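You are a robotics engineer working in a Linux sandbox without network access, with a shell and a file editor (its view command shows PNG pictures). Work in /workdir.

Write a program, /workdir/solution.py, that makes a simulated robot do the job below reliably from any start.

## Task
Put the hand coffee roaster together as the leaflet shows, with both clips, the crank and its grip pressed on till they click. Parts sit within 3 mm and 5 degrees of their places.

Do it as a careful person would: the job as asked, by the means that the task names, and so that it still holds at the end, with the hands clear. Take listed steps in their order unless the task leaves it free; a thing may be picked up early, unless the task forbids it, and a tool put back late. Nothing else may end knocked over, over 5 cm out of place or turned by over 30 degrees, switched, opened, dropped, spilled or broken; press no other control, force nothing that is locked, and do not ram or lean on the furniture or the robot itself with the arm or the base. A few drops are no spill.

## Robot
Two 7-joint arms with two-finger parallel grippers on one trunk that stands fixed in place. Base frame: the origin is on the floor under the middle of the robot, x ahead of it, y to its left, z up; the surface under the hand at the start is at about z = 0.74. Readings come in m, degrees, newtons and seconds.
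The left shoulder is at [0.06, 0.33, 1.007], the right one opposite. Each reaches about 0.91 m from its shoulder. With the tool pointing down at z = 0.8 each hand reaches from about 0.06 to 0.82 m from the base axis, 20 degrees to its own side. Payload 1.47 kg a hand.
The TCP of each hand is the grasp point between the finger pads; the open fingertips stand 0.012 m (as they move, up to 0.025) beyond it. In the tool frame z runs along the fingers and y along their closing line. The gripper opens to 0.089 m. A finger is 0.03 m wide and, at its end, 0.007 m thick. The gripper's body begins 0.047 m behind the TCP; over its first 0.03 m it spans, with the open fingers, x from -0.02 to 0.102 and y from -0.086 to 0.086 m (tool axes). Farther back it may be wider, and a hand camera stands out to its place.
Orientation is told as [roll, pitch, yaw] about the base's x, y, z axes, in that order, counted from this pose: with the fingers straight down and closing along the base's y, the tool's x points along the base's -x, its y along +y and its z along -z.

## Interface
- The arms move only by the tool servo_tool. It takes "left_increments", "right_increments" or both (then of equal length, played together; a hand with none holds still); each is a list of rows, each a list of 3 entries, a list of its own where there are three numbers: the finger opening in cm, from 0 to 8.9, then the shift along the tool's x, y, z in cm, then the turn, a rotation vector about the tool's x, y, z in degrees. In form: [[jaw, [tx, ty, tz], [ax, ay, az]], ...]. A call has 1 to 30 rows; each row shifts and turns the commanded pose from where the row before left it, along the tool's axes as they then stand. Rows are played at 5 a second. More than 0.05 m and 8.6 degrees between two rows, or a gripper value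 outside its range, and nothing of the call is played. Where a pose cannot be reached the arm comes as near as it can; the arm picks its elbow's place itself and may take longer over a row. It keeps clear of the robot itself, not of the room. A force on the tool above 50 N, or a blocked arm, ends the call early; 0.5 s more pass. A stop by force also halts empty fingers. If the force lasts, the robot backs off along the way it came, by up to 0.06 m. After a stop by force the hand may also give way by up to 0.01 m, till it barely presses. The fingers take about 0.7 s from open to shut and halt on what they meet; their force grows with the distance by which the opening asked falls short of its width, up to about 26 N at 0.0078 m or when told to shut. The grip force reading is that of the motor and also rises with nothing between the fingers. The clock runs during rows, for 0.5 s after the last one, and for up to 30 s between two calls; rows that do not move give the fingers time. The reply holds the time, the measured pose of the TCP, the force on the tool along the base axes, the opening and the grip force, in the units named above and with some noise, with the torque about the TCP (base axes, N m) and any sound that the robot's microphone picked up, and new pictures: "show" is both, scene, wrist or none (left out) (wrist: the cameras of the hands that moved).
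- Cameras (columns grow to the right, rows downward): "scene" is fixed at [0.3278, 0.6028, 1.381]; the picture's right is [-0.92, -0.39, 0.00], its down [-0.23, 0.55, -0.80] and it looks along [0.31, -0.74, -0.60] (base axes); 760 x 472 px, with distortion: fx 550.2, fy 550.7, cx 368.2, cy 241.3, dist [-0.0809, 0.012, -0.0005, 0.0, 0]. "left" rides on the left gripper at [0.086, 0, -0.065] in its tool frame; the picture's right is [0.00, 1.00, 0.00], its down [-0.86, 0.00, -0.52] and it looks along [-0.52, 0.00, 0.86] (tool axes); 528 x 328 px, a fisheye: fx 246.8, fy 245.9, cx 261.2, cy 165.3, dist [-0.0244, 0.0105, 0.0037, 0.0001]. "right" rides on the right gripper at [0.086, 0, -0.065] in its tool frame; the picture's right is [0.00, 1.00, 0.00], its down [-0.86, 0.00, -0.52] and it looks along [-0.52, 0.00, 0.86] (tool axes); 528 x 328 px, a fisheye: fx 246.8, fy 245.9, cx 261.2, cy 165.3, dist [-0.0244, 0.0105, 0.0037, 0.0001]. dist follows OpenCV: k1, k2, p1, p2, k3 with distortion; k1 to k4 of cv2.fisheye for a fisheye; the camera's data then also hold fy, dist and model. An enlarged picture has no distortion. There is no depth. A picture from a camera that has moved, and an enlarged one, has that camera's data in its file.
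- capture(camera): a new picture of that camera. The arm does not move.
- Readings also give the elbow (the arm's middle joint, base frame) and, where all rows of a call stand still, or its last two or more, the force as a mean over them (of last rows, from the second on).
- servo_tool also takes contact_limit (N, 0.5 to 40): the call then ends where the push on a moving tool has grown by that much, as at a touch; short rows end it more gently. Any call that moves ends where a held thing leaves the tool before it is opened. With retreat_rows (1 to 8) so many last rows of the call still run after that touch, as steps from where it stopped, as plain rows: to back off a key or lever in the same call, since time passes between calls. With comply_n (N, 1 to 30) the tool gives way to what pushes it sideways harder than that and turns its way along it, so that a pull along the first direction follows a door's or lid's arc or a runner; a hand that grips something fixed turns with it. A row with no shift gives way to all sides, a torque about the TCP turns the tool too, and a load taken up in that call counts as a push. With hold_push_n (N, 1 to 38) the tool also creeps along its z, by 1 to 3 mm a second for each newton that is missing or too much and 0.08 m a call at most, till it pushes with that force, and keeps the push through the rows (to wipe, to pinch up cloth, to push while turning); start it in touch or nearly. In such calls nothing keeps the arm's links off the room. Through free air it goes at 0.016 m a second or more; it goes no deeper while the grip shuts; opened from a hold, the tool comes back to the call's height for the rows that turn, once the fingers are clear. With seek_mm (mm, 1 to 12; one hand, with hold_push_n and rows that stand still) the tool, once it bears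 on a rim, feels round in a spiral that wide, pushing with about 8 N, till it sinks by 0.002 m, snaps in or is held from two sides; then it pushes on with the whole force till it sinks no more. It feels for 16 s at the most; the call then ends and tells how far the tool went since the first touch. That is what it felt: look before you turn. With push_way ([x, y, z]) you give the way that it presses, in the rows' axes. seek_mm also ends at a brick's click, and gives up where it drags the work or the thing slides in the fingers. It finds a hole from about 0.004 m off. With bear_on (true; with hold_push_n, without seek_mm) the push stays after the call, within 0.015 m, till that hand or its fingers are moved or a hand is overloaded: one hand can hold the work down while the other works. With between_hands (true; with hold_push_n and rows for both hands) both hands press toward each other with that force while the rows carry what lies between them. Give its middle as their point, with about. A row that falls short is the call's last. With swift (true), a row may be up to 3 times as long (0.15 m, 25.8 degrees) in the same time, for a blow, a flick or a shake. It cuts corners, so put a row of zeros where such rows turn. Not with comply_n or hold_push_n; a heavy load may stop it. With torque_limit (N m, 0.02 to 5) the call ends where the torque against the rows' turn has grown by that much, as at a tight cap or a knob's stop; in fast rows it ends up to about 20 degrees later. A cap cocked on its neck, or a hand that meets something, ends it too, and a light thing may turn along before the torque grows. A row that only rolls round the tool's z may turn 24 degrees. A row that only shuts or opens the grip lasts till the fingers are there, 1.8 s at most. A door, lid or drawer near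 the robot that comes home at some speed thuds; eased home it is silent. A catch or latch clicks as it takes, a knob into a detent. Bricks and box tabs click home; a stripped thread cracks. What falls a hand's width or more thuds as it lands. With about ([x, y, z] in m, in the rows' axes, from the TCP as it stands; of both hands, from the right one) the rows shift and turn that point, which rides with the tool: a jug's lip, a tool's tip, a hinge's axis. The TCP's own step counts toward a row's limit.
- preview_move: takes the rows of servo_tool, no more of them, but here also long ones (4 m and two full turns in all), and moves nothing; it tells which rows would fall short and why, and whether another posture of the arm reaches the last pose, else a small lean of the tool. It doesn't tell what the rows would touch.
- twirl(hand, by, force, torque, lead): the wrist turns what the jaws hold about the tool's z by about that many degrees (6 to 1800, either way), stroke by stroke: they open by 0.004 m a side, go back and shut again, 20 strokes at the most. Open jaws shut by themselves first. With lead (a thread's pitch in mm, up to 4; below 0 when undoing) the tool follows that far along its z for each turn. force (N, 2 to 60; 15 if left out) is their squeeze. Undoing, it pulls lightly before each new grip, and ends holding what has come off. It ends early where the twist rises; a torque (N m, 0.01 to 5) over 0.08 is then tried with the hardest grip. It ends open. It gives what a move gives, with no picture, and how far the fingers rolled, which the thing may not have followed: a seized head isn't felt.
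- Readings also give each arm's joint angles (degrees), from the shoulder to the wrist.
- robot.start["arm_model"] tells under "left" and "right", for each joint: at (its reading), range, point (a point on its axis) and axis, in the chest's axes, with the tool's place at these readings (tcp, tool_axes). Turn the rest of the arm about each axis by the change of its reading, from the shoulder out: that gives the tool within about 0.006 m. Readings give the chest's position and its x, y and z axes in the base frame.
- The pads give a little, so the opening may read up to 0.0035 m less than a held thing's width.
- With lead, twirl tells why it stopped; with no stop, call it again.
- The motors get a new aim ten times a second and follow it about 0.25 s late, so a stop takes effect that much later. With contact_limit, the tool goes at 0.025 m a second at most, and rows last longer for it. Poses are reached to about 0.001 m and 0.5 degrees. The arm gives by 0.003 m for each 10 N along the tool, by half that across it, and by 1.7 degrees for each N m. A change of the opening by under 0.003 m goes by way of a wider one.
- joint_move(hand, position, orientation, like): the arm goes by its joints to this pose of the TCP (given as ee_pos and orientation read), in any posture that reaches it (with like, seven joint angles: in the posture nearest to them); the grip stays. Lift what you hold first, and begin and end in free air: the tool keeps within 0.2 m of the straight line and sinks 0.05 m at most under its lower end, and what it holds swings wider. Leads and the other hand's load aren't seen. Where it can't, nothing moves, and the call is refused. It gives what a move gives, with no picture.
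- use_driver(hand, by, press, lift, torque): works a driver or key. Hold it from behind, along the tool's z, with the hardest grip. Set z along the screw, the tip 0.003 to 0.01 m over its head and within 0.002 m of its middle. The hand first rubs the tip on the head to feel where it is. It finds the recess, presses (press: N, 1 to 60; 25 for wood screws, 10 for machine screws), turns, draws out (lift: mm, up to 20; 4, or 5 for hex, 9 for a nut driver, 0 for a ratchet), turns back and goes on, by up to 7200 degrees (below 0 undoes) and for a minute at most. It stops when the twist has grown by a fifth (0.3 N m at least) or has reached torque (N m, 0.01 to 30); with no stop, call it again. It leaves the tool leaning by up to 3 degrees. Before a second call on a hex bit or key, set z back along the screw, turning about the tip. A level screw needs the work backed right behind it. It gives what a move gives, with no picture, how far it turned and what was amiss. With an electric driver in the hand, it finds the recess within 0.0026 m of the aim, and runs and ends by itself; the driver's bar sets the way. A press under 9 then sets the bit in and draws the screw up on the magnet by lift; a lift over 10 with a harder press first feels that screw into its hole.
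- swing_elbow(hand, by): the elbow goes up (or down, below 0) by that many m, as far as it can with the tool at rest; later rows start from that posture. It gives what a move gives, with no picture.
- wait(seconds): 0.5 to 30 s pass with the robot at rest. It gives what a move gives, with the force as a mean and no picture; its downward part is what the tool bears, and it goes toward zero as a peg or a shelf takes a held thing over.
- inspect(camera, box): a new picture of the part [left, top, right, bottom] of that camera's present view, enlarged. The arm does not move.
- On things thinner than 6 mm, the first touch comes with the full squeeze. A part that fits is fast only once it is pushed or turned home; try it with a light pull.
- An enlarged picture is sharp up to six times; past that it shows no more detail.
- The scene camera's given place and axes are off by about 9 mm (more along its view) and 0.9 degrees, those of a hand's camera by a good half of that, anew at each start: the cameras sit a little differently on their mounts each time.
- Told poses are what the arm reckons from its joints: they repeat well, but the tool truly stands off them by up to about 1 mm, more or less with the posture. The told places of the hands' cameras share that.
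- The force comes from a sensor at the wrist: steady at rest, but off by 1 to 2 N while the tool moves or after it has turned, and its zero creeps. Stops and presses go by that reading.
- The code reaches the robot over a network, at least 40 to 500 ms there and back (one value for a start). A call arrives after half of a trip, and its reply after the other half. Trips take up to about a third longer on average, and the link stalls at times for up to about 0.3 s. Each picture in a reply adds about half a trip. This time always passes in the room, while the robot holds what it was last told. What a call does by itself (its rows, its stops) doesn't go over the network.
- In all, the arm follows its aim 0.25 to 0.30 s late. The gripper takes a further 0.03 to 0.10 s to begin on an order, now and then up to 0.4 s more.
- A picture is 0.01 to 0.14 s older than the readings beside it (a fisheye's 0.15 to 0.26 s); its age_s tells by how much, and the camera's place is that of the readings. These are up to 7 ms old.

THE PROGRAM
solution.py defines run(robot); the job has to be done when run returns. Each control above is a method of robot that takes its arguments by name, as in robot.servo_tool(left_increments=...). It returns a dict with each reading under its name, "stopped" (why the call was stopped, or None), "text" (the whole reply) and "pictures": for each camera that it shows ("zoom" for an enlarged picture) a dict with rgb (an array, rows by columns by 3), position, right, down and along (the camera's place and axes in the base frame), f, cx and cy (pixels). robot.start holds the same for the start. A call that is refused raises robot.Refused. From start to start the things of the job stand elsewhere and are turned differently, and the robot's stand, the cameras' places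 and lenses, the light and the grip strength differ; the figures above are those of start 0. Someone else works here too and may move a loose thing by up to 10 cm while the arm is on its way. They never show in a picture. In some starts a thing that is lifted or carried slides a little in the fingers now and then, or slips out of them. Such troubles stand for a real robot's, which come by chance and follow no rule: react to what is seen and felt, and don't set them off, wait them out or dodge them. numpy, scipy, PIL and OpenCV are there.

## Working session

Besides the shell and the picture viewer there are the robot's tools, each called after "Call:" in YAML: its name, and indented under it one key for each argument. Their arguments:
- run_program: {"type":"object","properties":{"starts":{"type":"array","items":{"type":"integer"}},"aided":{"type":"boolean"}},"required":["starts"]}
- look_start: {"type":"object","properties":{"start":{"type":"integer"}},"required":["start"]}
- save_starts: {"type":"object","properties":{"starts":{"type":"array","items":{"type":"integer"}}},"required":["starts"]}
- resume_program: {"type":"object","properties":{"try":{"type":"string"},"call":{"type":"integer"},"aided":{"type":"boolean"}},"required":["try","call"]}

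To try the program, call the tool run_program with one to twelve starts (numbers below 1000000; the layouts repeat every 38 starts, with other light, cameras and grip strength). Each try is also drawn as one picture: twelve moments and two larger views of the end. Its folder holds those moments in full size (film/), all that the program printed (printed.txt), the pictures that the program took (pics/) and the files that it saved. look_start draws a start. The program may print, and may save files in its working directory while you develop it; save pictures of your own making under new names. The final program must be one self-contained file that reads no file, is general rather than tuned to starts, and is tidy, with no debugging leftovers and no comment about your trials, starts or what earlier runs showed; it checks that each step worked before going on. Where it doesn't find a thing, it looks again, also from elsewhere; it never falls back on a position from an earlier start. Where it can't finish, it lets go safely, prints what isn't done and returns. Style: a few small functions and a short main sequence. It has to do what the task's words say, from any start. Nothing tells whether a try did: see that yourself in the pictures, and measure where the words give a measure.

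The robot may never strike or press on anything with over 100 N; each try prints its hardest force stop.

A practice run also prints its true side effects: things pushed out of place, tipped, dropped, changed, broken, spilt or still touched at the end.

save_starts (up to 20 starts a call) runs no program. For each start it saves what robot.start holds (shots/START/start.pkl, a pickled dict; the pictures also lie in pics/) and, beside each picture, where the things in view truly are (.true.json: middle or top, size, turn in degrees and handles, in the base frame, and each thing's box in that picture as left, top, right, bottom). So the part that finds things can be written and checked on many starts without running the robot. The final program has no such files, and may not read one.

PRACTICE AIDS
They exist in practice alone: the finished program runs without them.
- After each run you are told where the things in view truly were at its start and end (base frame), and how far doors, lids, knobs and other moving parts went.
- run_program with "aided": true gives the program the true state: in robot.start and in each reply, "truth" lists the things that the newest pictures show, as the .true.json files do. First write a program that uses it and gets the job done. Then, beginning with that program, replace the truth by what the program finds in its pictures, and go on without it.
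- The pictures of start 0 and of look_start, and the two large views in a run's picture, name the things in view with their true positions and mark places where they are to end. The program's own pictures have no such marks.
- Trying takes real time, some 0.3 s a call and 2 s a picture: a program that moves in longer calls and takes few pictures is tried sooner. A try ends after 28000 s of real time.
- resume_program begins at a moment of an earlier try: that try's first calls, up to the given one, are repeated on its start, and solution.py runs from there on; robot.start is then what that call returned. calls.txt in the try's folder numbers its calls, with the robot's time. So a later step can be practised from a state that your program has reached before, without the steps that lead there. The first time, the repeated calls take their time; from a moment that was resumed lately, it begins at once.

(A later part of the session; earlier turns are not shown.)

```bash
cd /workdir && cat src/c_view.py src/d_find.py
```

```text
# ---------------------------------------------------------------- pictures

def sample(image, pixels):
    grid = pixels.astype(np.float32).reshape(-1, 2)
    rows = np.pad(grid, ((0, -len(grid) % 512), (0, 0))).reshape(-1, 512, 2)
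    values = cv2.remap(image, rows, None, cv2.INTER_LINEAR)
    return values.reshape(-1, image.shape[2])[:len(grid)].reshape(*pixels.shape[:-1], -1)


def told_camera(picture):
    axes = np.array([picture['right'], picture['down'], picture['along']]).T
    return frame(1000 * np.array(picture['position']), Rotation.from_matrix(axes).as_matrix())


class View:
    """An enlarged picture of a hand's camera, with that camera's pose."""

    def __init__(self, picture, gap, correction):
        self.picture, self.f, self.centre = picture, picture['f'], np.array([picture['cx'], picture['cy']])
        self.tone, self.blurred = np.log(picture['rgb'].astype(np.float32) + 25), {}
        self.warmth, self.limbs = self.tone[..., 0] - self.tone[..., 2], limbs(told_camera(picture) @ inv(MOUNT), gap)
        self.correct(correction)

    def correct(self, correction):
        self.camera, self.drift = told_camera(self.picture) @ correction, np.eye(4)
        self.eye = self.camera[:3, 3]

    def anchor(self, motion):
        """Moves the camera so that things which it showed as moved by this motion are in their places."""
        self.camera, self.drift = inv(motion) @ self.camera, inv(motion) @ self.drift
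        self.eye = self.camera[:3, 3]

    def pixels(self, points):
        seen = (points - self.eye) @ self.camera[:3, :3]
        return self.f * seen[..., :2] / seen[..., 2:] + self.centre

    def shows(self, pixels, border=4):
        return ((pixels > border) & (pixels < np.array(self.tone.shape[1::-1]) - 1 - border)).all(-1)

    def scale(self, point):
        """Pixels to a millimetre at this point."""
        return self.f / ((point - self.eye) @ self.camera[:3, 2])

    def trace(self, points, tangents):
        """Pixels of edge points and the edges' normals in the picture."""
        pixels = self.pixels(points)
        along = self.pixels(points + 0.1 * tangents) - pixels
        return pixels, unit(along[..., ::-1] * (1, -1))

    def edges(self, things, others=()):
        """Points and tangents of the things' edges, as far as the picture shows them."""
        points, tangents = outlines(things, self.eye, [*others, *self.limbs])
        shown = self.shows(self.pixels(points))
        return points[shown], tangents[shown]

    def mask(self, things):
        """An image that is one where these things are."""
        mask = np.zeros(self.warmth.shape, np.uint8)
        for corners in (apply(thing.pose, solid.corners) for thing in things for solid in thing.shape.solids):
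            if ((corners - self.eye) @ self.camera[:3, 2]).min() > 5:
                cv2.fillConvexPoly(mask, cv2.convexHull(self.pixels(corners).round().astype(np.int32)), 1)
        return mask

    def slopes(self, blur):
        if blur not in self.blurred:
            self.blurred[blur] = slope_products(self.tone, blur)
        return self.blurred[blur]

    def contrast(self, pixels, normals, blur):
        return across(sample(self.slopes(blur), pixels), normals[..., 0], normals[..., 1])


def slope_products(tone, blur):
    smooth = cv2.GaussianBlur(tone, (0, 0), blur)
    slopes = [cv2.Sobel(smooth, -1, *order) * blur / 8 for order in ((1, 0), (0, 1))]
    return np.dstack([cv2.transform(slopes[a] * slopes[b], np.full((1, 3), 1 / 3)) for a, b in ((0, 0), (0, 1), (1, 1))])


def across(products, nx, ny):
    """How strongly the colour changes along this normal, less how strongly it does square to it."""
    xx, xy, yy = np.moveaxis(products, -1, 0)
    power = np.maximum(xx * (nx * nx) + xy * (2 * nx * ny) + yy * (ny * ny), 0)
    return np.maximum(np.sqrt(power) - np.sqrt(np.maximum(xx + yy - power, 0)), 0)


def saturate(contrast):
    return contrast ** 2 / (contrast ** 2 + 0.02 ** 2)


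def nearest_edges(view, pixels, normals, reach):
    """For each point: the step along its normal to the likeliest edge, and that edge's weight."""
    steps = np.linspace(-2.5, 2.5, 2 * int(5 * reach) + 1) * reach
    profile = view.contrast(pixels[:, None] + normals[:, None] * steps[:, None], normals[:, None], 1.0)
    before, here, after = profile[:, :-2], profile[:, 1:-1], profile[:, 2:]
    merit = saturate(here) * (here >= before) * (here > after) * np.exp(-0.5 * (steps[1:-1] / reach) ** 2)
    k = np.arange(len(pixels)), merit.argmax(1)
    fine = 0.5 * (after[k] - before[k]) / np.maximum(2 * here[k] - before[k] - after[k], 1e-6)
    return steps[k[1] + 1] + fine.clip(-0.5, 0.5) * (steps[1] - steps[0]), merit[k]


def fit_edges(shots, motion, freedom, reaches=(4, 3, 2, 2, 1.5, 1.2)):
    """The numbers x for which motion(x, view) lays the outlines onto the edges in the views.

    shots holds (view, points, tangents); freedom tells how far each number is likely to stray
    from zero. Also gives the support: the share of the outlines that the pictures bear out.
    """
    freedom = np.array(freedom, float)
    x, steps = np.zeros(len(freedom)), np.diag(freedom) * 1e-3
    for reach in reaches:
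        matrix, pull, merits = np.eye(len(x)), -x / np.maximum(freedom, 1e-9), []
        for view, points, tangents in shots:
            pose = motion(x, view)
            pixels, normals = view.trace(apply(pose, points), tangents @ pose[:3, :3].T)
            miss, merit = nearest_edges(view, pixels, normals, reach)
            slopes = 1e3 * np.array([dot(view.pixels(apply(motion(x + s, view), points)) - pixels, normals)
                                     for s in steps])
            weighted = slopes * merit / (3 * reach) ** 2
            matrix, pull = matrix + weighted @ slopes.T, pull + weighted @ miss
            merits.append(merit)
        x += np.linalg.solve(matrix, pull) * freedom
    return x, np.concatenate(merits).mean()


def best_trial(shots, pivot, spread, steps):
    """Tries motions about the pivot on a grid, and gives the one that puts most outline on edges."""
    radius = max(norm(points - points.mean(0), axis=1).max() for _, points, _ in shots)
    steps = [*steps] + [np.degrees(steps[0] / radius)] * 3
    grid = np.array(list(product(*[np.linspace(-s, s, 2 * int(np.ceil(s / d)) + 1) for s, d in zip(spread, steps)])))
    trials = np.tile(np.eye(4), (len(grid), 1, 1))
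    trials[:, :3, :3], trials[:, :3, 3] = Rotation.from_rotvec(grid[:, 3:], degrees=True).as_matrix(), grid[:, :3]
    trials, score = pivot @ trials @ inv(pivot), 0
    axes = trials[:, :3, :3].transpose(0, 2, 1)
    for view, points, tangents in shots:
        k = np.linspace(0, len(points) - 1, min(len(points), 200)).astype(int)
        pixels, normals = view.trace(points[k] @ axes + trials[:, None, :3, 3], tangents[k] @ axes)
        blur = max(1.0, round(0.5 * steps[0] * view.scale(points.mean(0))))
        score = score + saturate(view.contrast(pixels, normals, blur) / 2).mean(1)
    return trials[np.argmax(score * (1 + 0.08 / (1 + ((3 * grid / np.maximum(spread, 1e-9)) ** 2).sum(1))))]


def register(views, things, others, spread, freedom, pivot=None):
    """The motion that takes these things to where the views show them, and its support.

    spread bounds the search and freedom the fit after it, as nudges of the pivot.
    """
    pivot = shift(*things[0].middle) if pivot is None else pivot
    facing = [view for view in views if view.shows(view.pixels(things[0].corners)).any()]
    shots = [shot for shot in ((view, *view.edges(things, others)) for view in facing) if len(shot[1]) > 30]
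    if not shots:
        return np.eye(4), 0.0
    rough = best_trial(shots, pivot, spread, [max(spread[:3]) / 8 + 0.2] * 3)
    x, support = fit_edges(shots, lambda x, _: rough @ pivot @ nudge(x) @ inv(pivot), freedom)
    return rough @ pivot @ nudge(x) @ inv(pivot), support


def distance_to(mask):
    return cv2.distanceTransform(1 - mask, cv2.DIST_L2, 3)


def likeness(view, thing, others):
    """How well the view bears out the thing, by its outline, by the lack of other edges and by its colour; and a weight."""
    pixels, normals = view.trace(*view.edges([thing], others))
    if len(pixels) < 30:
        return 0.0, 0
    body, drawn, scale = view.mask([thing]), np.zeros(view.warmth.shape, np.uint8), view.scale(thing.middle)
    outside, inside = distance_to(body) / scale, distance_to(1 - body) / scale
    drawn[tuple(pixels.round().astype(int).T[::-1])] = 1
    clear, stray = view.mask([*others, *view.limbs]) == 0, distance_to(drawn) > max(2.5, scale)
    power = np.minimum(view.slopes(1.0)[..., ::2].sum(-1), 0.004) * (outside < 5) * (inside < 3)
    explained = power[~stray].sum() / power[~stray | clear].sum()
    own, around = view.warmth[clear & (inside > 1)], view.warmth[clear & (outside > 2) & (outside < 8)]
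    (low, high), colour = thing.shape.colour, 1.0
    if min(len(own), len(around)) > 30 and thing.holder is None:
        colour = np.interp(np.median(own) - np.median(around), (low - 0.6 * abs(low), low, high, high + 0.1), (0, 1, 1, 0))
    return nearest_edges(view, pixels, normals, 1.2)[1].mean() * np.sqrt(explained) * colour, len(pixels)


# ---------------------------------------------------------------- finding parts

CORNER, CELL, CELLS, WAYS = np.array([230.0, -470.0]), 1.5, (492, 630), 8
XS, YS = np.meshgrid(*[start + CELL * np.arange(count) for start, count in zip(CORNER, CELLS)])


def cells_at(points):
    return np.clip(((points[..., :2] - CORNER) / CELL + 0.5).astype(int), 0, np.subtract(CELLS, 1))


def value_under(points, chart):
    cells = cells_at(points)
    return chart[cells[..., 1], cells[..., 0]]


def distances(things):
    """A chart of how far it is to the nearest of these things."""
    taken = np.zeros(CELLS[::-1], np.uint8)
    for thing in things:
        cv2.fillConvexPoly(taken, cv2.convexHull(cells_at(thing.corners).astype(np.int32)), 1)
    return CELL * np.minimum(distance_to(taken), 1e3)


def charted(view, image, border=cv2.BORDER_CONSTANT):
    """An image of this view as it falls on the table."""
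    table = view.camera[:3, :3].T @ np.c_[np.eye(3)[:, :2] * CELL, np.r_[CORNER, TABLE] - view.eye]
    lens = np.array([[view.f, 0, view.centre[0]], [0, view.f, view.centre[1]], [0, 0, 1]])
    return cv2.warpPerspective(image, lens @ table, CELLS, flags=cv2.INTER_LINEAR | cv2.WARP_INVERSE_MAP, borderMode=border)


def edge_charts(view, colour, others, blur):
    """For each of several directions: the edges beside this colour (real part) and what is in sight (imaginary part)."""
    tone, shown = charted(view, view.tone, cv2.BORDER_REPLICATE), charted(view, 1 - view.mask([*others, *view.limbs]))
    shown[[0, -1]] = shown[:, [0, -1]] = 0
    warmth = cv2.blur(tone[..., 0] - tone[..., 2], (2, 2))
    warmer = warmth - cv2.medianBlur(np.clip(100 * warmth + 100, 0, 255).astype(np.uint8), 51) / 100 + 1
    gate = shown * (0.3 + 0.7 * cv2.dilate(cv2.inRange(warmer, *colour), np.ones((3, 3))) / np.float32(255))
    products = slope_products(tone, 0.7)
    charts = [cv2.GaussianBlur(saturate(across(products, np.cos(a), np.sin(a)) / 1.5) * gate, (0, 0), blur / CELL)
              for a in np.pi * np.arange(WAYS, dtype=np.float32) / WAYS]
    return np.array([(chart - 0.7 * cv2.blur(chart, (int(6 * blur),) * 2) + 1j) * shown for chart in charts])


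def votes(shape, poses, xs, ys, eye, charts):
    """For each pose, shifted to each place on this grid: the sums of the charts along the four quarters of the outline."""
    middles = apply(poses, shape.middle[None])
    ways = np.einsum('aji,aj->ai', poses[:, :3, :3], unit(eye - middles[:, 0] - (xs.mean(), ys.mean(), 0)))
    points, tangents = np.stack([shape.sketch(*way) for way in np.round(5 * ways).tolist()], axis=1)
    points, tangents = apply(poses, points), tangents @ poses[:, :3, :3].swapaxes(1, 2)
    order = np.arctan2(*(points - middles).T[:2]).T.argsort(1)[..., None]
    points, tangents = [np.take_along_axis(values, order, 1) for values in (points, tangents)]
    normals = np.cross(tangents, points + (xs.mean(), ys.mean(), 0) - eye)
    way = np.round(np.arctan2(normals[..., 1], normals[..., 0]) / np.pi * WAYS).astype(int) % WAYS
    gain = (eye[2] - TABLE) / (eye[2] - points[..., 2:])
    i, j = [np.clip(((points[..., k, None] + grid - eye[k]) * gain + eye[k] - CORNER[k]) / CELL + 0.5, 0, CELLS[k] - 1).astype(int)
            for k, grid in enumerate((xs, ys))]
    rows = (way[..., None] * CELLS[1] + j) * CELLS[0]
    return charts.take(i[..., None] + rows[..., None, :]).reshape(len(poses), 4, -1, len(xs), len(ys)).mean(2)


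def sightings(views, shape, poses, others, allowed):
    """Shifts these poses of the shape all over the allowed cells, and gives those that the views show best."""
    step, found = max(2, shape.radius / 18), []
    charts = [edge_charts(view, shape.colour, others, step / 2) for view in views]
    for x, y in product(np.arange(XS.min(), XS.max(), 18 * step), np.arange(YS.min(), YS.max(), 18 * step)):
        xs, ys = x + step * np.arange(18), y + step * np.arange(18)
        places = np.dstack(np.meshgrid(xs, ys, indexing='ij'))
        seeing = [(view.eye, chart) for view, chart in zip(views, charts) if value_under(places, chart[0]).imag.any()]
        if seeing and value_under(places, allowed).any():
            sums = sum(votes(shape, poses, xs, ys, *seen) for seen in seeing)
            scores = (np.maximum(sums.real, 0) / (sums.imag + 0.3)).prod(1) * value_under(places, allowed)
            k, i, j = np.unravel_index(scores.argmax(), scores.shape)
            found.append((scores.max(), shift(xs[i], ys[j]) @ poses[k]))
    found = np.array([pose for _, pose in sorted(found, key=lambda entry: -entry[0])]).reshape(-1, 4, 4)
    middles = apply(found, shape.middle[None])[:, 0]
    return list(found[~np.tril(cdist(middles, middles) < 3 * step, -1).any(1)])


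def appraise(views, thing, others, reach=3):
    """How well the views bear out the thing within reach of its pose, and the pose that fits them best."""
    twist = 0 if thing.shape.round and abs(thing.pose[2, 2]) > 0.99 else 150 / thing.shape.radius
    thing = thing.moved(register(views, [thing], others, (reach, reach, 0, 0, 0, twist), (2, 2, 0.3, 0, 0, twist / 2))[0])
    fits = [register([view], [thing], others, (2, 2, 0, 0, 0, 0), (1.5, 1.5, 0, 0, 0, twist / 4)) for view in views]
    scores, weights = np.array([likeness(view, thing.moved(motion), others) if support else (0, 0)
                                for view, (motion, support) in zip(views, fits)]).T
    return scores @ weights / (weights.sum() + 0.15 * weights.max() + 1), thing.pose


@lru_cache
def attitudes(part):
    """The turns that lay the part on each face that it can rest on, the most upright first."""
    planes, centre, faces = hull_planes(ConvexHull(part.corners)), part.points.mean(0), []
    for *normal, level in planes[planes[:, 2].argsort()]:
        foot = centre - np.multiply(normal, normal @ centre + level)
        if (planes @ (*foot, 1)).max() < 0.01 and all(angle(part.symmetries[:, :3, :3] @ normal, face).min() > 10 for face in faces):
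            faces.append(np.array(normal))
    return [frame(axes=Rotation.align_vectors((0, 0, -1), face)[0].as_matrix()) for face in faces[:6]]


def turned(shape, attitude):
    """The attitude at all headings, about the shape's middle and lying on the table."""
    centred = shift(*-apply(attitude, shape.middle)[:2], TABLE - apply(attitude, shape.corners)[:, 2].min()) @ attitude
    turns = len(shape.symmetries) if abs(attitude[2, 2]) > 0.99 else 1
    step = np.degrees(1.3 * max(2, shape.radius / 18) / shape.radius)
    return [turn(z=yaw) @ centred for yaw in np.arange(0, 360 / turns if turns < ROUND else 1, step)]


def level(pose):
    """The pose set down flat on the table."""
    return shift(*pose[:2, 3], TABLE) @ turn(z=heading(pose))


def warmths(views, things):
    """A chart of the least warmth of colour that any view shows past these things."""
    charts = [np.where(charted(view, 1 - cv2.dilate(view.mask([*things, *view.limbs]), np.ones((9, 9)))),
                       cv2.blur(charted(view, view.warmth, cv2.BORDER_REPLICATE), (3, 3)), np.nan) for view in views]
    return np.fmin.reduce(charts)


def leaflet_slopes(warmth):
    """A chart of the heights of the two leaflets, which lean side by side at the back and are warmer than the table."""
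    level = np.nanpercentile(warmth, 30)
    slopes = np.tanh(100 * np.nan_to_num(np.gradient(cv2.GaussianBlur(np.clip(warmth, level, level + 0.4), (0, 0), 1.5))))
    rim = [(0, y, 0, 0, 1) for y in range(0, 420, 5)] + [(x, y, 0, 1 - y / 210, 0) for x in range(0, 60, 3) for y in (0, 420)]
    rim = np.array(rim)
    poses = np.array([shift(x, y) @ turn(z=yaw) for x, y, yaw in product(range(740, 921, 3), range(-450, -80, 4), range(-6, 7))])
    points = apply(poses, rim[:, :3])
    best = poses[np.argmax(value_under(points, slopes[0]) @ rim[:, 3] + value_under(points, slopes[1]) @ rim[:, 4])]
    x, y, _ = np.moveaxis(apply(inv(best), np.dstack([XS, YS, 0 * XS])), -1, 0)
    x = np.where(y > 585, XS - best[0, 3] + 10, np.where(abs(y - 210) < 215, x + 2, x - 120))
    return np.maximum(1.8 * x, 0)


def opened(mask, size):
    return cv2.morphologyEx(mask.astype(np.uint8), cv2.MORPH_OPEN, np.ones((size, size)))


def surroundings(views, things):
    """Charts of the heights of what is not of the kit (leaflets, warm-coloured clutter) and of the open table top."""
    warmth = warmths(views, [])
    patches = cv2.connectedComponentsWithStats(opened(warmth < np.nanpercentile(warmth, 30) + 0.2, 9))[2][1:]
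    near, right = CORNER + CELL * patches[patches[:, 4].argmax(), :2] + 15
    slopes, table = leaflet_slopes(warmth), (XS > near) & (YS > right)
    clutter = opened((warmths(views, things) > 0.2) & (distances(things) > 14) & table, 4)
    return (TABLE + np.maximum(np.where(clutter, 50, 1.5), slopes)).astype(np.float32), table & (slopes == 0)


def has_label(views, base):
    """How much brighter than the rest of that side the place of the FRONT label is."""
    xs, zs = np.meshgrid(np.arange(-45, 45.1, 0.5), np.arange(3, 7.1, 0.5))
    points, marks = apply(base, np.dstack([xs, np.full(xs.shape, -46.5), zs])), [0.0]
    for view in views:
        if angle(unit(view.eye - points[0, 90]), -base[:3, 1]) < 78:
            light = sample(view.tone, view.pixels(points))[..., 1].mean(0)
            marks.append(light[abs(xs[0]) < 12].mean() - np.median(light[abs(xs[0]) > 18]))
    return max(marks)


def has_shaft(views, drum):
    """How well the views show the long end of the drum's shaft where this pose of the drum puts it."""
    end, body = Thing(Shape(*DRUM.solids[3:]), drum), Thing(Shape(*DRUM.solids[:3]), drum)
    return np.mean([register([view], [end], [body], (2, 2, 0, 0, 0, 0), (1, 1, 1, 0, 0, 0))[1] for view in views])
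```

```bash
cd /workdir && cat src/e_hand.py src/f_plan.py src/g_look.py
```

```text
# ---------------------------------------------------------------- the arms

WIDE = 88.9


class Hand:
    def __init__(self, robot, side):
        self.robot, self.side, self.reply = robot, side, robot.start
        self.sign = 1 if side == 'left' else -1
        self.opening, self.correction, self.matches = WIDE, np.eye(4), []
        self.held, self.grasp, self.clicked = None, None, False

    @property
    def pose(self):
        axes = Rotation.from_euler('xyz', self.reply[f'{self.side}_orientation'], degrees=True).as_matrix()
        return frame(1000 * np.array(self.reply[f'{self.side}_ee_pos']), axes) @ DOWN

    @property
    def gap(self):
        return 1000 * self.reply[f'{self.side}_finger_gap']

    @property
    def twisted(self):
        return abs(self.reply[f'{self.side}_joint angles'][2]) > 35

    def ask(self, control, **arguments):
        try:
            return getattr(self.robot, control)(**arguments)
        except self.robot.Refused as refusal:
            raise Trouble(f'refused: {refusal}') from None

    def posture(self, poses):
        """With the elbow up: the stretch from shoulder to wrist, the wrist's bend, and the last joint's spin."""
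        axis = poses[..., :3, 2]
        wrist = flange = poses[..., :3, 3] - 247 * axis - (60, 330 * self.sign, 1007)
        for _ in range(5):
            stretch = norm(wrist, axis=-1)
            elbow = np.arccos(np.clip((stretch ** 2 + 351 ** 2 - 298 ** 2) / (2 * 351 * stretch), -1, 1))
            slope = (np.arcsin(wrist[..., 2] / stretch) - elbow - np.radians(12.7))[..., None]
            forearm = unit(wrist * (1, 1, 0)) * np.cos(slope) + np.sin(slope) * (0, 0, 1)
            side = unit(forearm - axis * dot(forearm, axis)[..., None])
            wrist = flange - 76 * side
        bend = angle(forearm, axis) * np.sign(dot(side, unit(wrist * (1, 1, 0))) + 0.5)
        return stretch, bend, np.degrees(np.arctan2(dot(side, poses[..., :3, 1]), dot(side, poses[..., :3, 0])))

    def strain(self, poses):
        """What it costs to hold these poses; infinite where the arm cannot."""
        stretch, bend, spin = self.posture(poses)
        able = (stretch > 230) & (stretch < 636) & (bend > 14) & (bend < 150) & (abs(spin) < 163)
        able &= poses[..., 1, 3] * self.sign > -180
        return np.where(able, ((stretch - 440) / 190) ** 4 + (spin / 160) ** 6 + (18 / bend) ** 4, np.inf)

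    def bones(self, pose):
        """Points along the middle of the hand and the forearm."""
        flange = apply(pose, (0, 0, -247))
        elbow = (flange + (60, 330 * self.sign, 1007)) / 2 + (0, 0, 200)
        return np.r_[np.linspace(apply(pose, (0, 0, -90)), flange, 5), np.linspace(flange, elbow, 8)]

    def spun(self, pose, spin):
        return pose @ turn(z=self.posture(pose)[2] - spin)

    def play(self, poses, rests=0, **options):
        """Sends the hand through the poses, one to a row; tells whether nothing stopped it."""
        steps = [offset(inv(a) @ b) for a, b in zip([self.pose, *poses], poses)] + [np.zeros(6)] * rests
        rows = [[self.opening / 10, (step[:3] / 10).tolist(), step[3:].tolist()] for step in steps]
        for k in range(0, len(rows), 30):
            self.reply = self.ask('servo_tool', **{f'{self.side}_increments': rows[k:k + 30]}, **options)
            self.clicked |= 'snap' in self.reply['text']
            if self.reply['stopped']:
                return False
        return True

    def move(self, *goals, pace=42, rests=1, **options):
        poses = [p for a, b in zip([self.pose, *goals], goals) for p in steps_between(a, b, pace)]
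        return self.play(poses, rests, **options)

    def set_opening(self, opening):
        self.opening = min(opening, WIDE)
        self.play([], rests=2)

    def unfold(self, pose):
        """Goes to the pose by the joints, into the posture with the elbow up."""
        x, y = pose[:2, 3] - (60, 330 * self.sign)
        like = [-self.sign * np.degrees(np.arctan2(y, x)), -20, 0, 140, 0, 60, self.sign * self.posture(pose)[2]]
        angles = Rotation.from_matrix((pose @ DOWN)[:3, :3]).as_euler('xyz', degrees=True)
        self.reply = self.ask('joint_move', hand=self.side, position=(pose[:3, 3] / 1000).tolist(),
                              orientation=angles.tolist(), like=[float(a) for a in like])

    def look(self, point, radius):
        """An enlarged picture of what lies within this radius of the point."""
        lens = self.robot.start['pictures'][self.side]
        ray = apply(inv(self.pose @ MOUNT), point)
        centre = lens['f'] * np.arctan2(norm(ray[:2]), ray[2]) * unit(ray[:2]) + (lens['cx'], lens['cy'])
        half = np.clip(lens['f'] * np.arctan2(radius, norm(ray)), 44, 150)
        centre = np.clip(centre, half, np.array(lens['rgb'].shape[1::-1]) - half)
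        reply = self.ask('inspect', camera=self.side, box=np.r_[centre - half, centre + half].astype(int).tolist())
        return View(reply['pictures']['zoom'], self.gap, self.correction)


class Bench:
    """The two hands, and all that is known of the table."""

    def __init__(self, robot):
        self.hands = [Hand(robot, side) for side in ('left', 'right')]
        self.things, self.base = [], None
        self.ground, self.table = np.full(CELLS[::-1], TABLE + 1.5, np.float32), None

    def other(self, hand):
        return self.hands[hand is self.hands[0]]

    def family(self, thing):
        """The thing with all that it holds."""
        return [thing, *[other for other in self.things if other.holder is thing]]

    def whole(self, thing):
        """The shape of the thing with all that it holds."""
        return thing.shape.laden(*[(held.shape, tuple(offset(inv(thing.pose) @ held.pose).round(2)))
                                   for held in self.family(thing)[1:]])

    def rest(self, things):
        return [other for other in self.things if other not in things]

    def carry(self, thing, pose):
        """Notes that the thing has this pose, and that what it holds has gone along."""
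        motion = pose @ inv(thing.pose)
        for member in self.family(thing):
            member.pose = motion @ member.pose

    def heights(self, without):
        heights = self.ground.copy()
        for thing in self.rest(without):
            for solid in thing.shape.solids:
                (left, near), (right, far) = [cells_at(f(apply(thing.pose, solid.corners), 0)) for f in (np.min, np.max)]
                cells = np.s_[near:far + 1, left:right + 1]
                starts = apply(inv(thing.pose), np.c_[XS[cells].ravel(), YS[cells].ravel(), np.full(XS[cells].size, 2e3)])
                tops = 2e3 - solid.first_hit(starts, -thing.pose[2:3, :3])
                heights[cells] = np.maximum(heights[cells], tops.reshape(XS[cells].shape))
        return heights


def widened(heights, margin):
    return cv2.dilate(heights, cv2.getStructuringElement(cv2.MORPH_ELLIPSE, (2 * int(margin / CELL) + 1,) * 2))


def route(bench, hand, goal):
    """Poses on the way to the goal, raised over all that stands in between; the last joint keeps off its stop."""
    start, held = hand.pose, [hand.held] if hand.held else []
    spins, way = hand.posture(np.array([start, goal]))[2], goal[:3, 3] - start[:3, 3]
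    swing = unit(np.cross(start[:3, 2], goal[:3, 2])) * angle(start[:3, 2], goal[:3, 2])
    count = int(max(norm(way) / 36, np.hypot(norm(swing), spins[1] - spins[0]) / 7)) + 2
    poses = np.array([hand.spun(shift(*start[:3, 3] + s * way) @ turn(*s * swing) @ frame(axes=start[:3, :3]),
                                spins[0] + s * (spins[1] - spins[0])) for s in np.linspace(0, 1, count)])
    points = np.concatenate([gripper(0, WIDE)[::3], *[apply(hand.grasp, t.shape.points[::5]) for t in held]])
    points = apply(poses, points)
    heights = np.maximum(widened(bench.heights(held), 20), TABLE + 25)
    lifts = np.maximum((value_under(points, heights) + 18 - points[..., 2]).max(1), 0)
    poses[:, 2, 3] += maximum_filter1d(lifts, 3)
    return [*poses, goal]


def travel(bench, hand, goal):
    hand.move(*route(bench, hand, goal), pace=48, rests=2)
    if hand.held:
        check_hold(hand)
    if norm(offset(inv(goal) @ hand.pose)) > 4 and not hand.reply['stopped']:
        hand.move(goal, rests=2)
    if norm(offset(inv(goal) @ hand.pose)) > 4:
        raise Trouble(f'the {hand.side} hand does not get to its place')


def check_hold(hand):
    hand.held.pose = hand.pose @ hand.grasp
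    if hand.gap < 1:
        raise Trouble(f'the {hand.held.shape.name} has slipped out of the fingers')


def park(bench, hand):
    """Takes the hand out of the other's way, and its elbow back up."""
    place = shift(310, 420 * hand.sign, 1000) @ DOWN
    place = hand.spun(place, np.clip(hand.posture(hand.pose)[2], -120, 120))
    if norm(hand.pose[:3, 3] - place[:3, 3]) > 20:
        hand.move(*route(bench, hand, place), pace=48)
    if hand.twisted or norm(offset(inv(place) @ hand.pose)) > 20:
        hand.unfold(place)


BEARINGS = np.array([turn(z=yaw) @ turn(y=pitch) @ DOWN @ shift(*-MOUNT[:3, 3])
                     for pitch in (0, 15, 30, 45) for yaw in range(0, 360, 10)])


def vantages(bench, hand, eyes, target):
    """For those of these eyes that the hand's camera can get to: the handiest pose with the target in view, and its cost."""
    other, heights, found = bench.other(hand), widened(bench.heights([]), 25), []
    for eye in eyes:
        poses = shift(*eye) @ BEARINGS
        aside = angle((poses @ MOUNT)[:, :3, 2], unit(np.subtract(target, eye)))
        costs = hand.strain(poses) + np.where(aside < 35, (aside / 18) ** 2, np.inf) + 8 * (1 + poses[:, 2, 2])
        costs += abs(hand.posture(poses)[2] - hand.posture(hand.pose)[2]) / 200
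        pose = poses[costs.argmin()]
        points = apply(pose, gripper(0, WIDE)[::3])
        if (costs.min() < np.inf and (points[:, 2] > value_under(points, heights) + 25).all()
                and cdist(hand.bones(pose), other.bones(other.pose)).min() > 210):
            found.append((pose, costs.min()))
    return found


def tour(bench, hand, eyes, target, radius):
    """Views of the target from those of these eyes that the hand gets to."""
    park(bench, bench.other(hand))
    poses, views = [pose for pose, _ in vantages(bench, hand, eyes, target)], []
    for pose in sorted(poses, key=lambda pose: hand.posture(pose)[2], reverse=bool(hand.posture(hand.pose)[2] > 0)):
        travel(bench, hand, pose)
        views.append(hand.look(target, radius))
    return views


# ---------------------------------------------------------------- choosing a grasp

SLACK, EASE, HOVER = 8.0, 4.0, 55.0


@dataclass
class Plan:
    """Which hand takes a part, its poses at the part and at the part's next place, and the part's width there."""
    hand: Hand
    pick: np.ndarray
    place: np.ndarray
    width: float


@lru_cache
def grasps(part):
    """For each pinch of the part: its width, the hand's poses on the part, and what each of them costs."""
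    found = []
    for rank, (centre, width) in enumerate(part.pinches):
        sheet = np.array(list(product(range(-40, 41), (width / 2 - 0.4,), range(-40, 41))))
        patch = apply(centre, sheet[part.distance(apply(centre, sheet)) < 0])
        hand, poses, costs = gripper(width + 1, width + 1)[::2], [], []
        for tilt, flip, depth, side in product(range(-180, 180, 10), (0, 180) if len(part.symmetries) == 1 else (0,),
                                               (3, 5, 7, 9, 12, 16, 22, 30), (0, -8, 8)):
            pose = centre @ turn(y=180 + tilt) @ turn(z=flip) @ shift(side, 0, depth - fingertip(width))
            x, _, z = (apply(inv(pose), patch) - (0, 0, fingertip(width))).T
            pressed = -z[(abs(x) < 13) & (z < -2.5) & (z > -38)]
            near = apply(pose, hand)
            near = near[((near > part.low - 1) & (near < part.high + 1)).all(1)]
            if len(pressed) > 12 and pressed.mean() > 3.5 and (part.distance(near) > 0).all():
                poses.append(pose)
                costs.append(20 / np.sqrt(len(pressed)) + 14 / (pressed.mean() - 2.5)
                             + depth / 20 + abs(side) / 8 + abs(tilt) / 15 + np.sqrt(rank))
        found.append((width, np.array(poses), np.array(costs)))
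    return found


def crowding(poses, width, slack, maps):
    """What the nearness of other things costs at these poses; infinite where the hand would touch one."""
    hand, costs = gripper(width, min(width + slack, WIDE)), np.full(poses.shape[:-2], np.inf)
    bulky = np.clip(-hand[:, 2] / 40, 0, 1)
    for k in np.flatnonzero((poses[..., 2, 2] < -0.1).any(1)):
        usable = poses[k, :, 2, 2] < -0.1
        points = apply(poses[k, usable].astype(np.float32), hand)
        cells = cells_at(points)
        cells = cells[..., 1] * CELLS[0] + cells[..., 0]
        touches = [(heights.ravel()[cells] + 0.8 + margin * bulky > points[..., 2]).any(1) for margin, heights in maps]
        costs[k, usable] = np.where(touches[0], np.inf, np.sum(touches[1:], axis=0))
    return costs


def plan(bench, hands, thing, target, doubt=0.0, hover=shift(z=HOVER)):
    """The cheapest way to take the thing from where it is to the target pose, or None; doubt varies the choice."""
    heights = bench.heights(bench.family(thing))
    maps = [(margin, widened(heights, margin)) for margin in (1.5, 4.5, 9, 18)]
    best, chosen = np.inf, None
    for width, poses, costs in grasps(thing.shape):
        ends = [(pose @ thing.shape.symmetries)[:, None] @ poses for pose in (thing.pose, target)]
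        room = [crowding(end, width, slack, maps) + doubt * np.random.random(end.shape[:2])
                for end, slack in zip(ends, (SLACK, EASE))]
        for hand in hands:
            pick, place = [cost + np.maximum(hand.strain(end), hand.strain(back @ end))
                           for cost, end, back in zip(room, ends, (shift(z=HOVER), hover))]
            totals = costs + pick.min(0) + place.min(0)
            k = totals.argmin()
            if totals[k] < best:
                spins = [hand.posture(end[:, k])[2] for end in ends]
                i = (pick[:, k] + abs(spins[0] - hand.posture(hand.pose)[2]) / 300).argmin()
                j = (place[:, k] + abs(spins[1] - spins[0][i]) / 300).argmin()
                best, chosen = totals[k], Plan(hand, ends[0][i, k], ends[1][j, k], width)
    return chosen


def open_spots(bench, thing, poses):
    """For each of these poses of the thing: how far it would stay from everything else."""
    room = np.where(bench.ground > TABLE + 5, 0, distances(bench.rest(bench.family(thing))))
    points = lattice(*zip(thing.shape.low, thing.shape.high), 10)
    return value_under(apply(poses, points), room).min(1)


# ---------------------------------------------------------------- getting to know the table

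def fit_fingers(views, depth):
    """The support, the camera's correction and the matched points for a fit to the fingers that begins at this depth."""
    for view in views:
        view.correct(shift(z=depth))
    camera, shots = views[0].camera, [(view, *view.edges(view.limbs[:2])) for view in views]
    rough = best_trial(shots, camera, (15, 15, 0, 0, 0, 0), (0.9, 0.9, 1))
    x, support = fit_edges(shots, lambda x, _: rough @ camera @ nudge(x) @ inv(camera), (3, 3, 3, 0.4, 0.4, 0.4),
                           (8, 6, 4, 3, 2, 1.5, 1.5))
    motion = rough @ camera @ nudge(x) @ inv(camera)
    matches = [(view, points[::4], view.pixels(apply(motion, points[::4]))) for view, points, _ in shots]
    return support, shift(z=depth) @ inv(camera) @ inv(motion) @ camera, matches


def calibrate_on_fingers(hand):
    """Finds how the camera sits on its mount from the look of the fingers."""
    views = []
    for opening, radius in ((40, 36), (WIDE, 62)):
        hand.set_opening(opening)
        views.append(hand.look(apply(hand.pose, (0, 0, fingertip(opening) - 14)), radius))
    _, hand.correction, hand.matches = max((fit_fingers(views, depth) for depth in range(-24, 25, 3)), key=first)


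def calibrate_on_base(bench, hand):
    """Refines the camera's mount, and the base's pose, from views of the base's four sides."""
    base, matches = bench.base, []
    eyes = apply(base.pose, [(0, -135, 225), (110, 0, 225), (0, 135, 225), (-110, 0, 225)])
    for view in (views := tour(bench, hand, eyes, base.middle, 105)):
        motion, support = register([view], [base], bench.things, (7, 7, 0, 0, 0, 2), (3, 3, 3, 0.5, 0.5, 1))
        points = view.edges([base], bench.things)[0][::8]
        if support > 0.35:
            matches.append((view, points, view.pixels(apply(motion, points))))
    if len(matches) < max(2, len(views) - 1):
        raise Trouble('the base is not where it was')

    def misses(x):
        errors = [x / (5, 5, 5, 0.6, 0.6, 0.6, 5, 5, 0.5, 3)]
        for seen, pose in ((hand.matches, np.eye(4)), (matches, base.pose @ shift(*x[6:9]) @ turn(z=x[9]) @ inv(base.pose))):
            for view, points, pixels in seen:
                view.correct(hand.correction @ nudge(x[:6]))
                errors.append((view.pixels(apply(pose, points)) - pixels).ravel() * 2 / np.sqrt(len(points)))
        return np.concatenate(errors)

    x = least_squares(misses, np.zeros(10), loss='soft_l1', f_scale=0.3).x
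    hand.correction, base.pose = hand.correction @ nudge(x[:6]), level(base.pose @ shift(*x[6:9]) @ turn(z=x[9]))
    return views


def overlook(bench, hand, x, y, spin):
    """A wide view of the table about this point."""
    pose = hand.spun(shift(x, y, 1050) @ DOWN, spin)
    for _ in range(2):
        pose = hand.spun(shift(*(x, y) + 70 * pose[:2, 0], 1050) @ DOWN, spin)
    while np.isinf(hand.strain(pose)):
        pose = hand.spun(shift(*pose[:2, 3] + 20 * unit((400, 200 * hand.sign) - pose[:2, 3]), 1050) @ DOWN, spin)
    travel(bench, hand, pose)
    return hand.look(apply(pose, (-70, 0, 310)), 185)


def survey(bench, spin):
    views = []
    for hand in bench.hands:
        park(bench, bench.other(hand))
        views += [overlook(bench, hand, x, y * hand.sign, -spin * hand.sign)
                  for x, y in ((430, 280), (690, 280), (690, 80), (430, 80))]
    return views


def look_around(bench, point, radius):
    """Views of the point from up to three sides, by the nearer hand."""
    hand, middle = bench.hands[bool(point[1] < 0)], np.array([min(point[0], 700), point[1], TABLE])
    return tour(bench, hand, [middle + apply(turn(z=yaw), (110, 0, 280)) for yaw in (70, 180, 290)], point, radius)


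def find(bench, thing, views, poses, least, guesses=()):
    """Notes where the views show the thing, looking closer if in doubt; tells whether they bear it out well enough."""
    shape, others = bench.whole(thing), bench.rest(bench.family(thing))
    sighted = sightings(views, shape, poses, others, bench.table & (distances(others) > 6))
    found = sorted((appraise(views, Thing(shape, pose), others) for pose in [*guesses, *sighted[:int(1 + 200 / shape.radius)]]),
                   key=first, reverse=True)
    if found and found[0][0] < SURE:
        rivals = [Thing(shape, pose) for score, pose in found[:3] if score > max(0.8 * found[0][0], FAINT)]
        found = [appraise(look_around(bench, rival.middle, shape.radius + 25), rival, others) for rival in rivals]
    score, pose = max(found, key=first, default=(0, None))
    if score > least:
        bench.carry(thing, shift(z=round((pose[2, 3] - thing.pose[2, 3]) * 0)) @ pose)
    return score > least


def take_stock(bench):
    """Finds all parts of the kit, looking again from other sides while one is missing."""
    views, missing = [], list(KIT)
    for spin, least in ((160, 0.36), (90, 0.3), (-90, FAINT)):
        views += survey(bench, spin)
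        bench.ground, bench.table = surroundings(views, bench.things)
        for part in list(missing):
            thing, known = Thing(part, np.eye(4)), bench.things
            bench.things = [*known, thing, *[Thing(held, pose, thing) for held, pose in part.load]]
            if find(bench, thing, views, turned(bench.whole(thing), np.eye(4)), least):
                missing.remove(part)
            else:
                bench.things = known
        if not missing:
            break
    else:
        raise Trouble('not found: ' + ', '.join(part.name for part in missing))
    bench.base, drum = bench.one(BASE), bench.one(DRUM)
    bench.ground, bench.table = surroundings(views, bench.things)
    views = look_around(bench, drum.middle, 110)
    drum.pose = appraise(views, drum, bench.things, 8)[1]
    drum.pose = max((drum.pose, drum.pose @ turn(z=180)), key=lambda pose: has_shaft(views, pose))


def confirm(bench, view, thing):
    """Corrects the pose of a thing that lies about from a close view."""
    score, pose = appraise([view], thing, bench.rest([thing]), 8)
    if score < FAINT:
        raise Trouble(f'the {thing.shape.name} is not where it was')
    bench.carry(thing, pose)


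def locate(bench, thing, guesses=()):
    """Finds a thing again that has been moved or has fallen: round where it was, and else all over the table."""
    shape, views = bench.whole(thing), look_around(bench, np.r_[thing.middle[:2], TABLE + 20], 150)
    score, pose = max((appraise(views, Thing(shape, guess), bench.rest(bench.family(thing)), 8) for guess in guesses),
                      key=first, default=(0, None))
    if score > SURE:
        return bench.carry(thing, pose)
    if shape.radius > 70:
        poses = [pose for pose in turned(shape, np.eye(4)) if pose[:3, 0] @ thing.pose[:3, 0] > 0]
    else:
        poses = [pose for attitude in attitudes(shape) for pose in turned(shape, attitude)]
    for spin, least in ((None, 0.36), (160, 0.3), (90, FAINT)):
        views += survey(bench, spin) if spin else []
        if find(bench, thing, views, poses, least, [pose] if score else []):
            return
    raise Trouble(f'the {shape.name} is lost')
```

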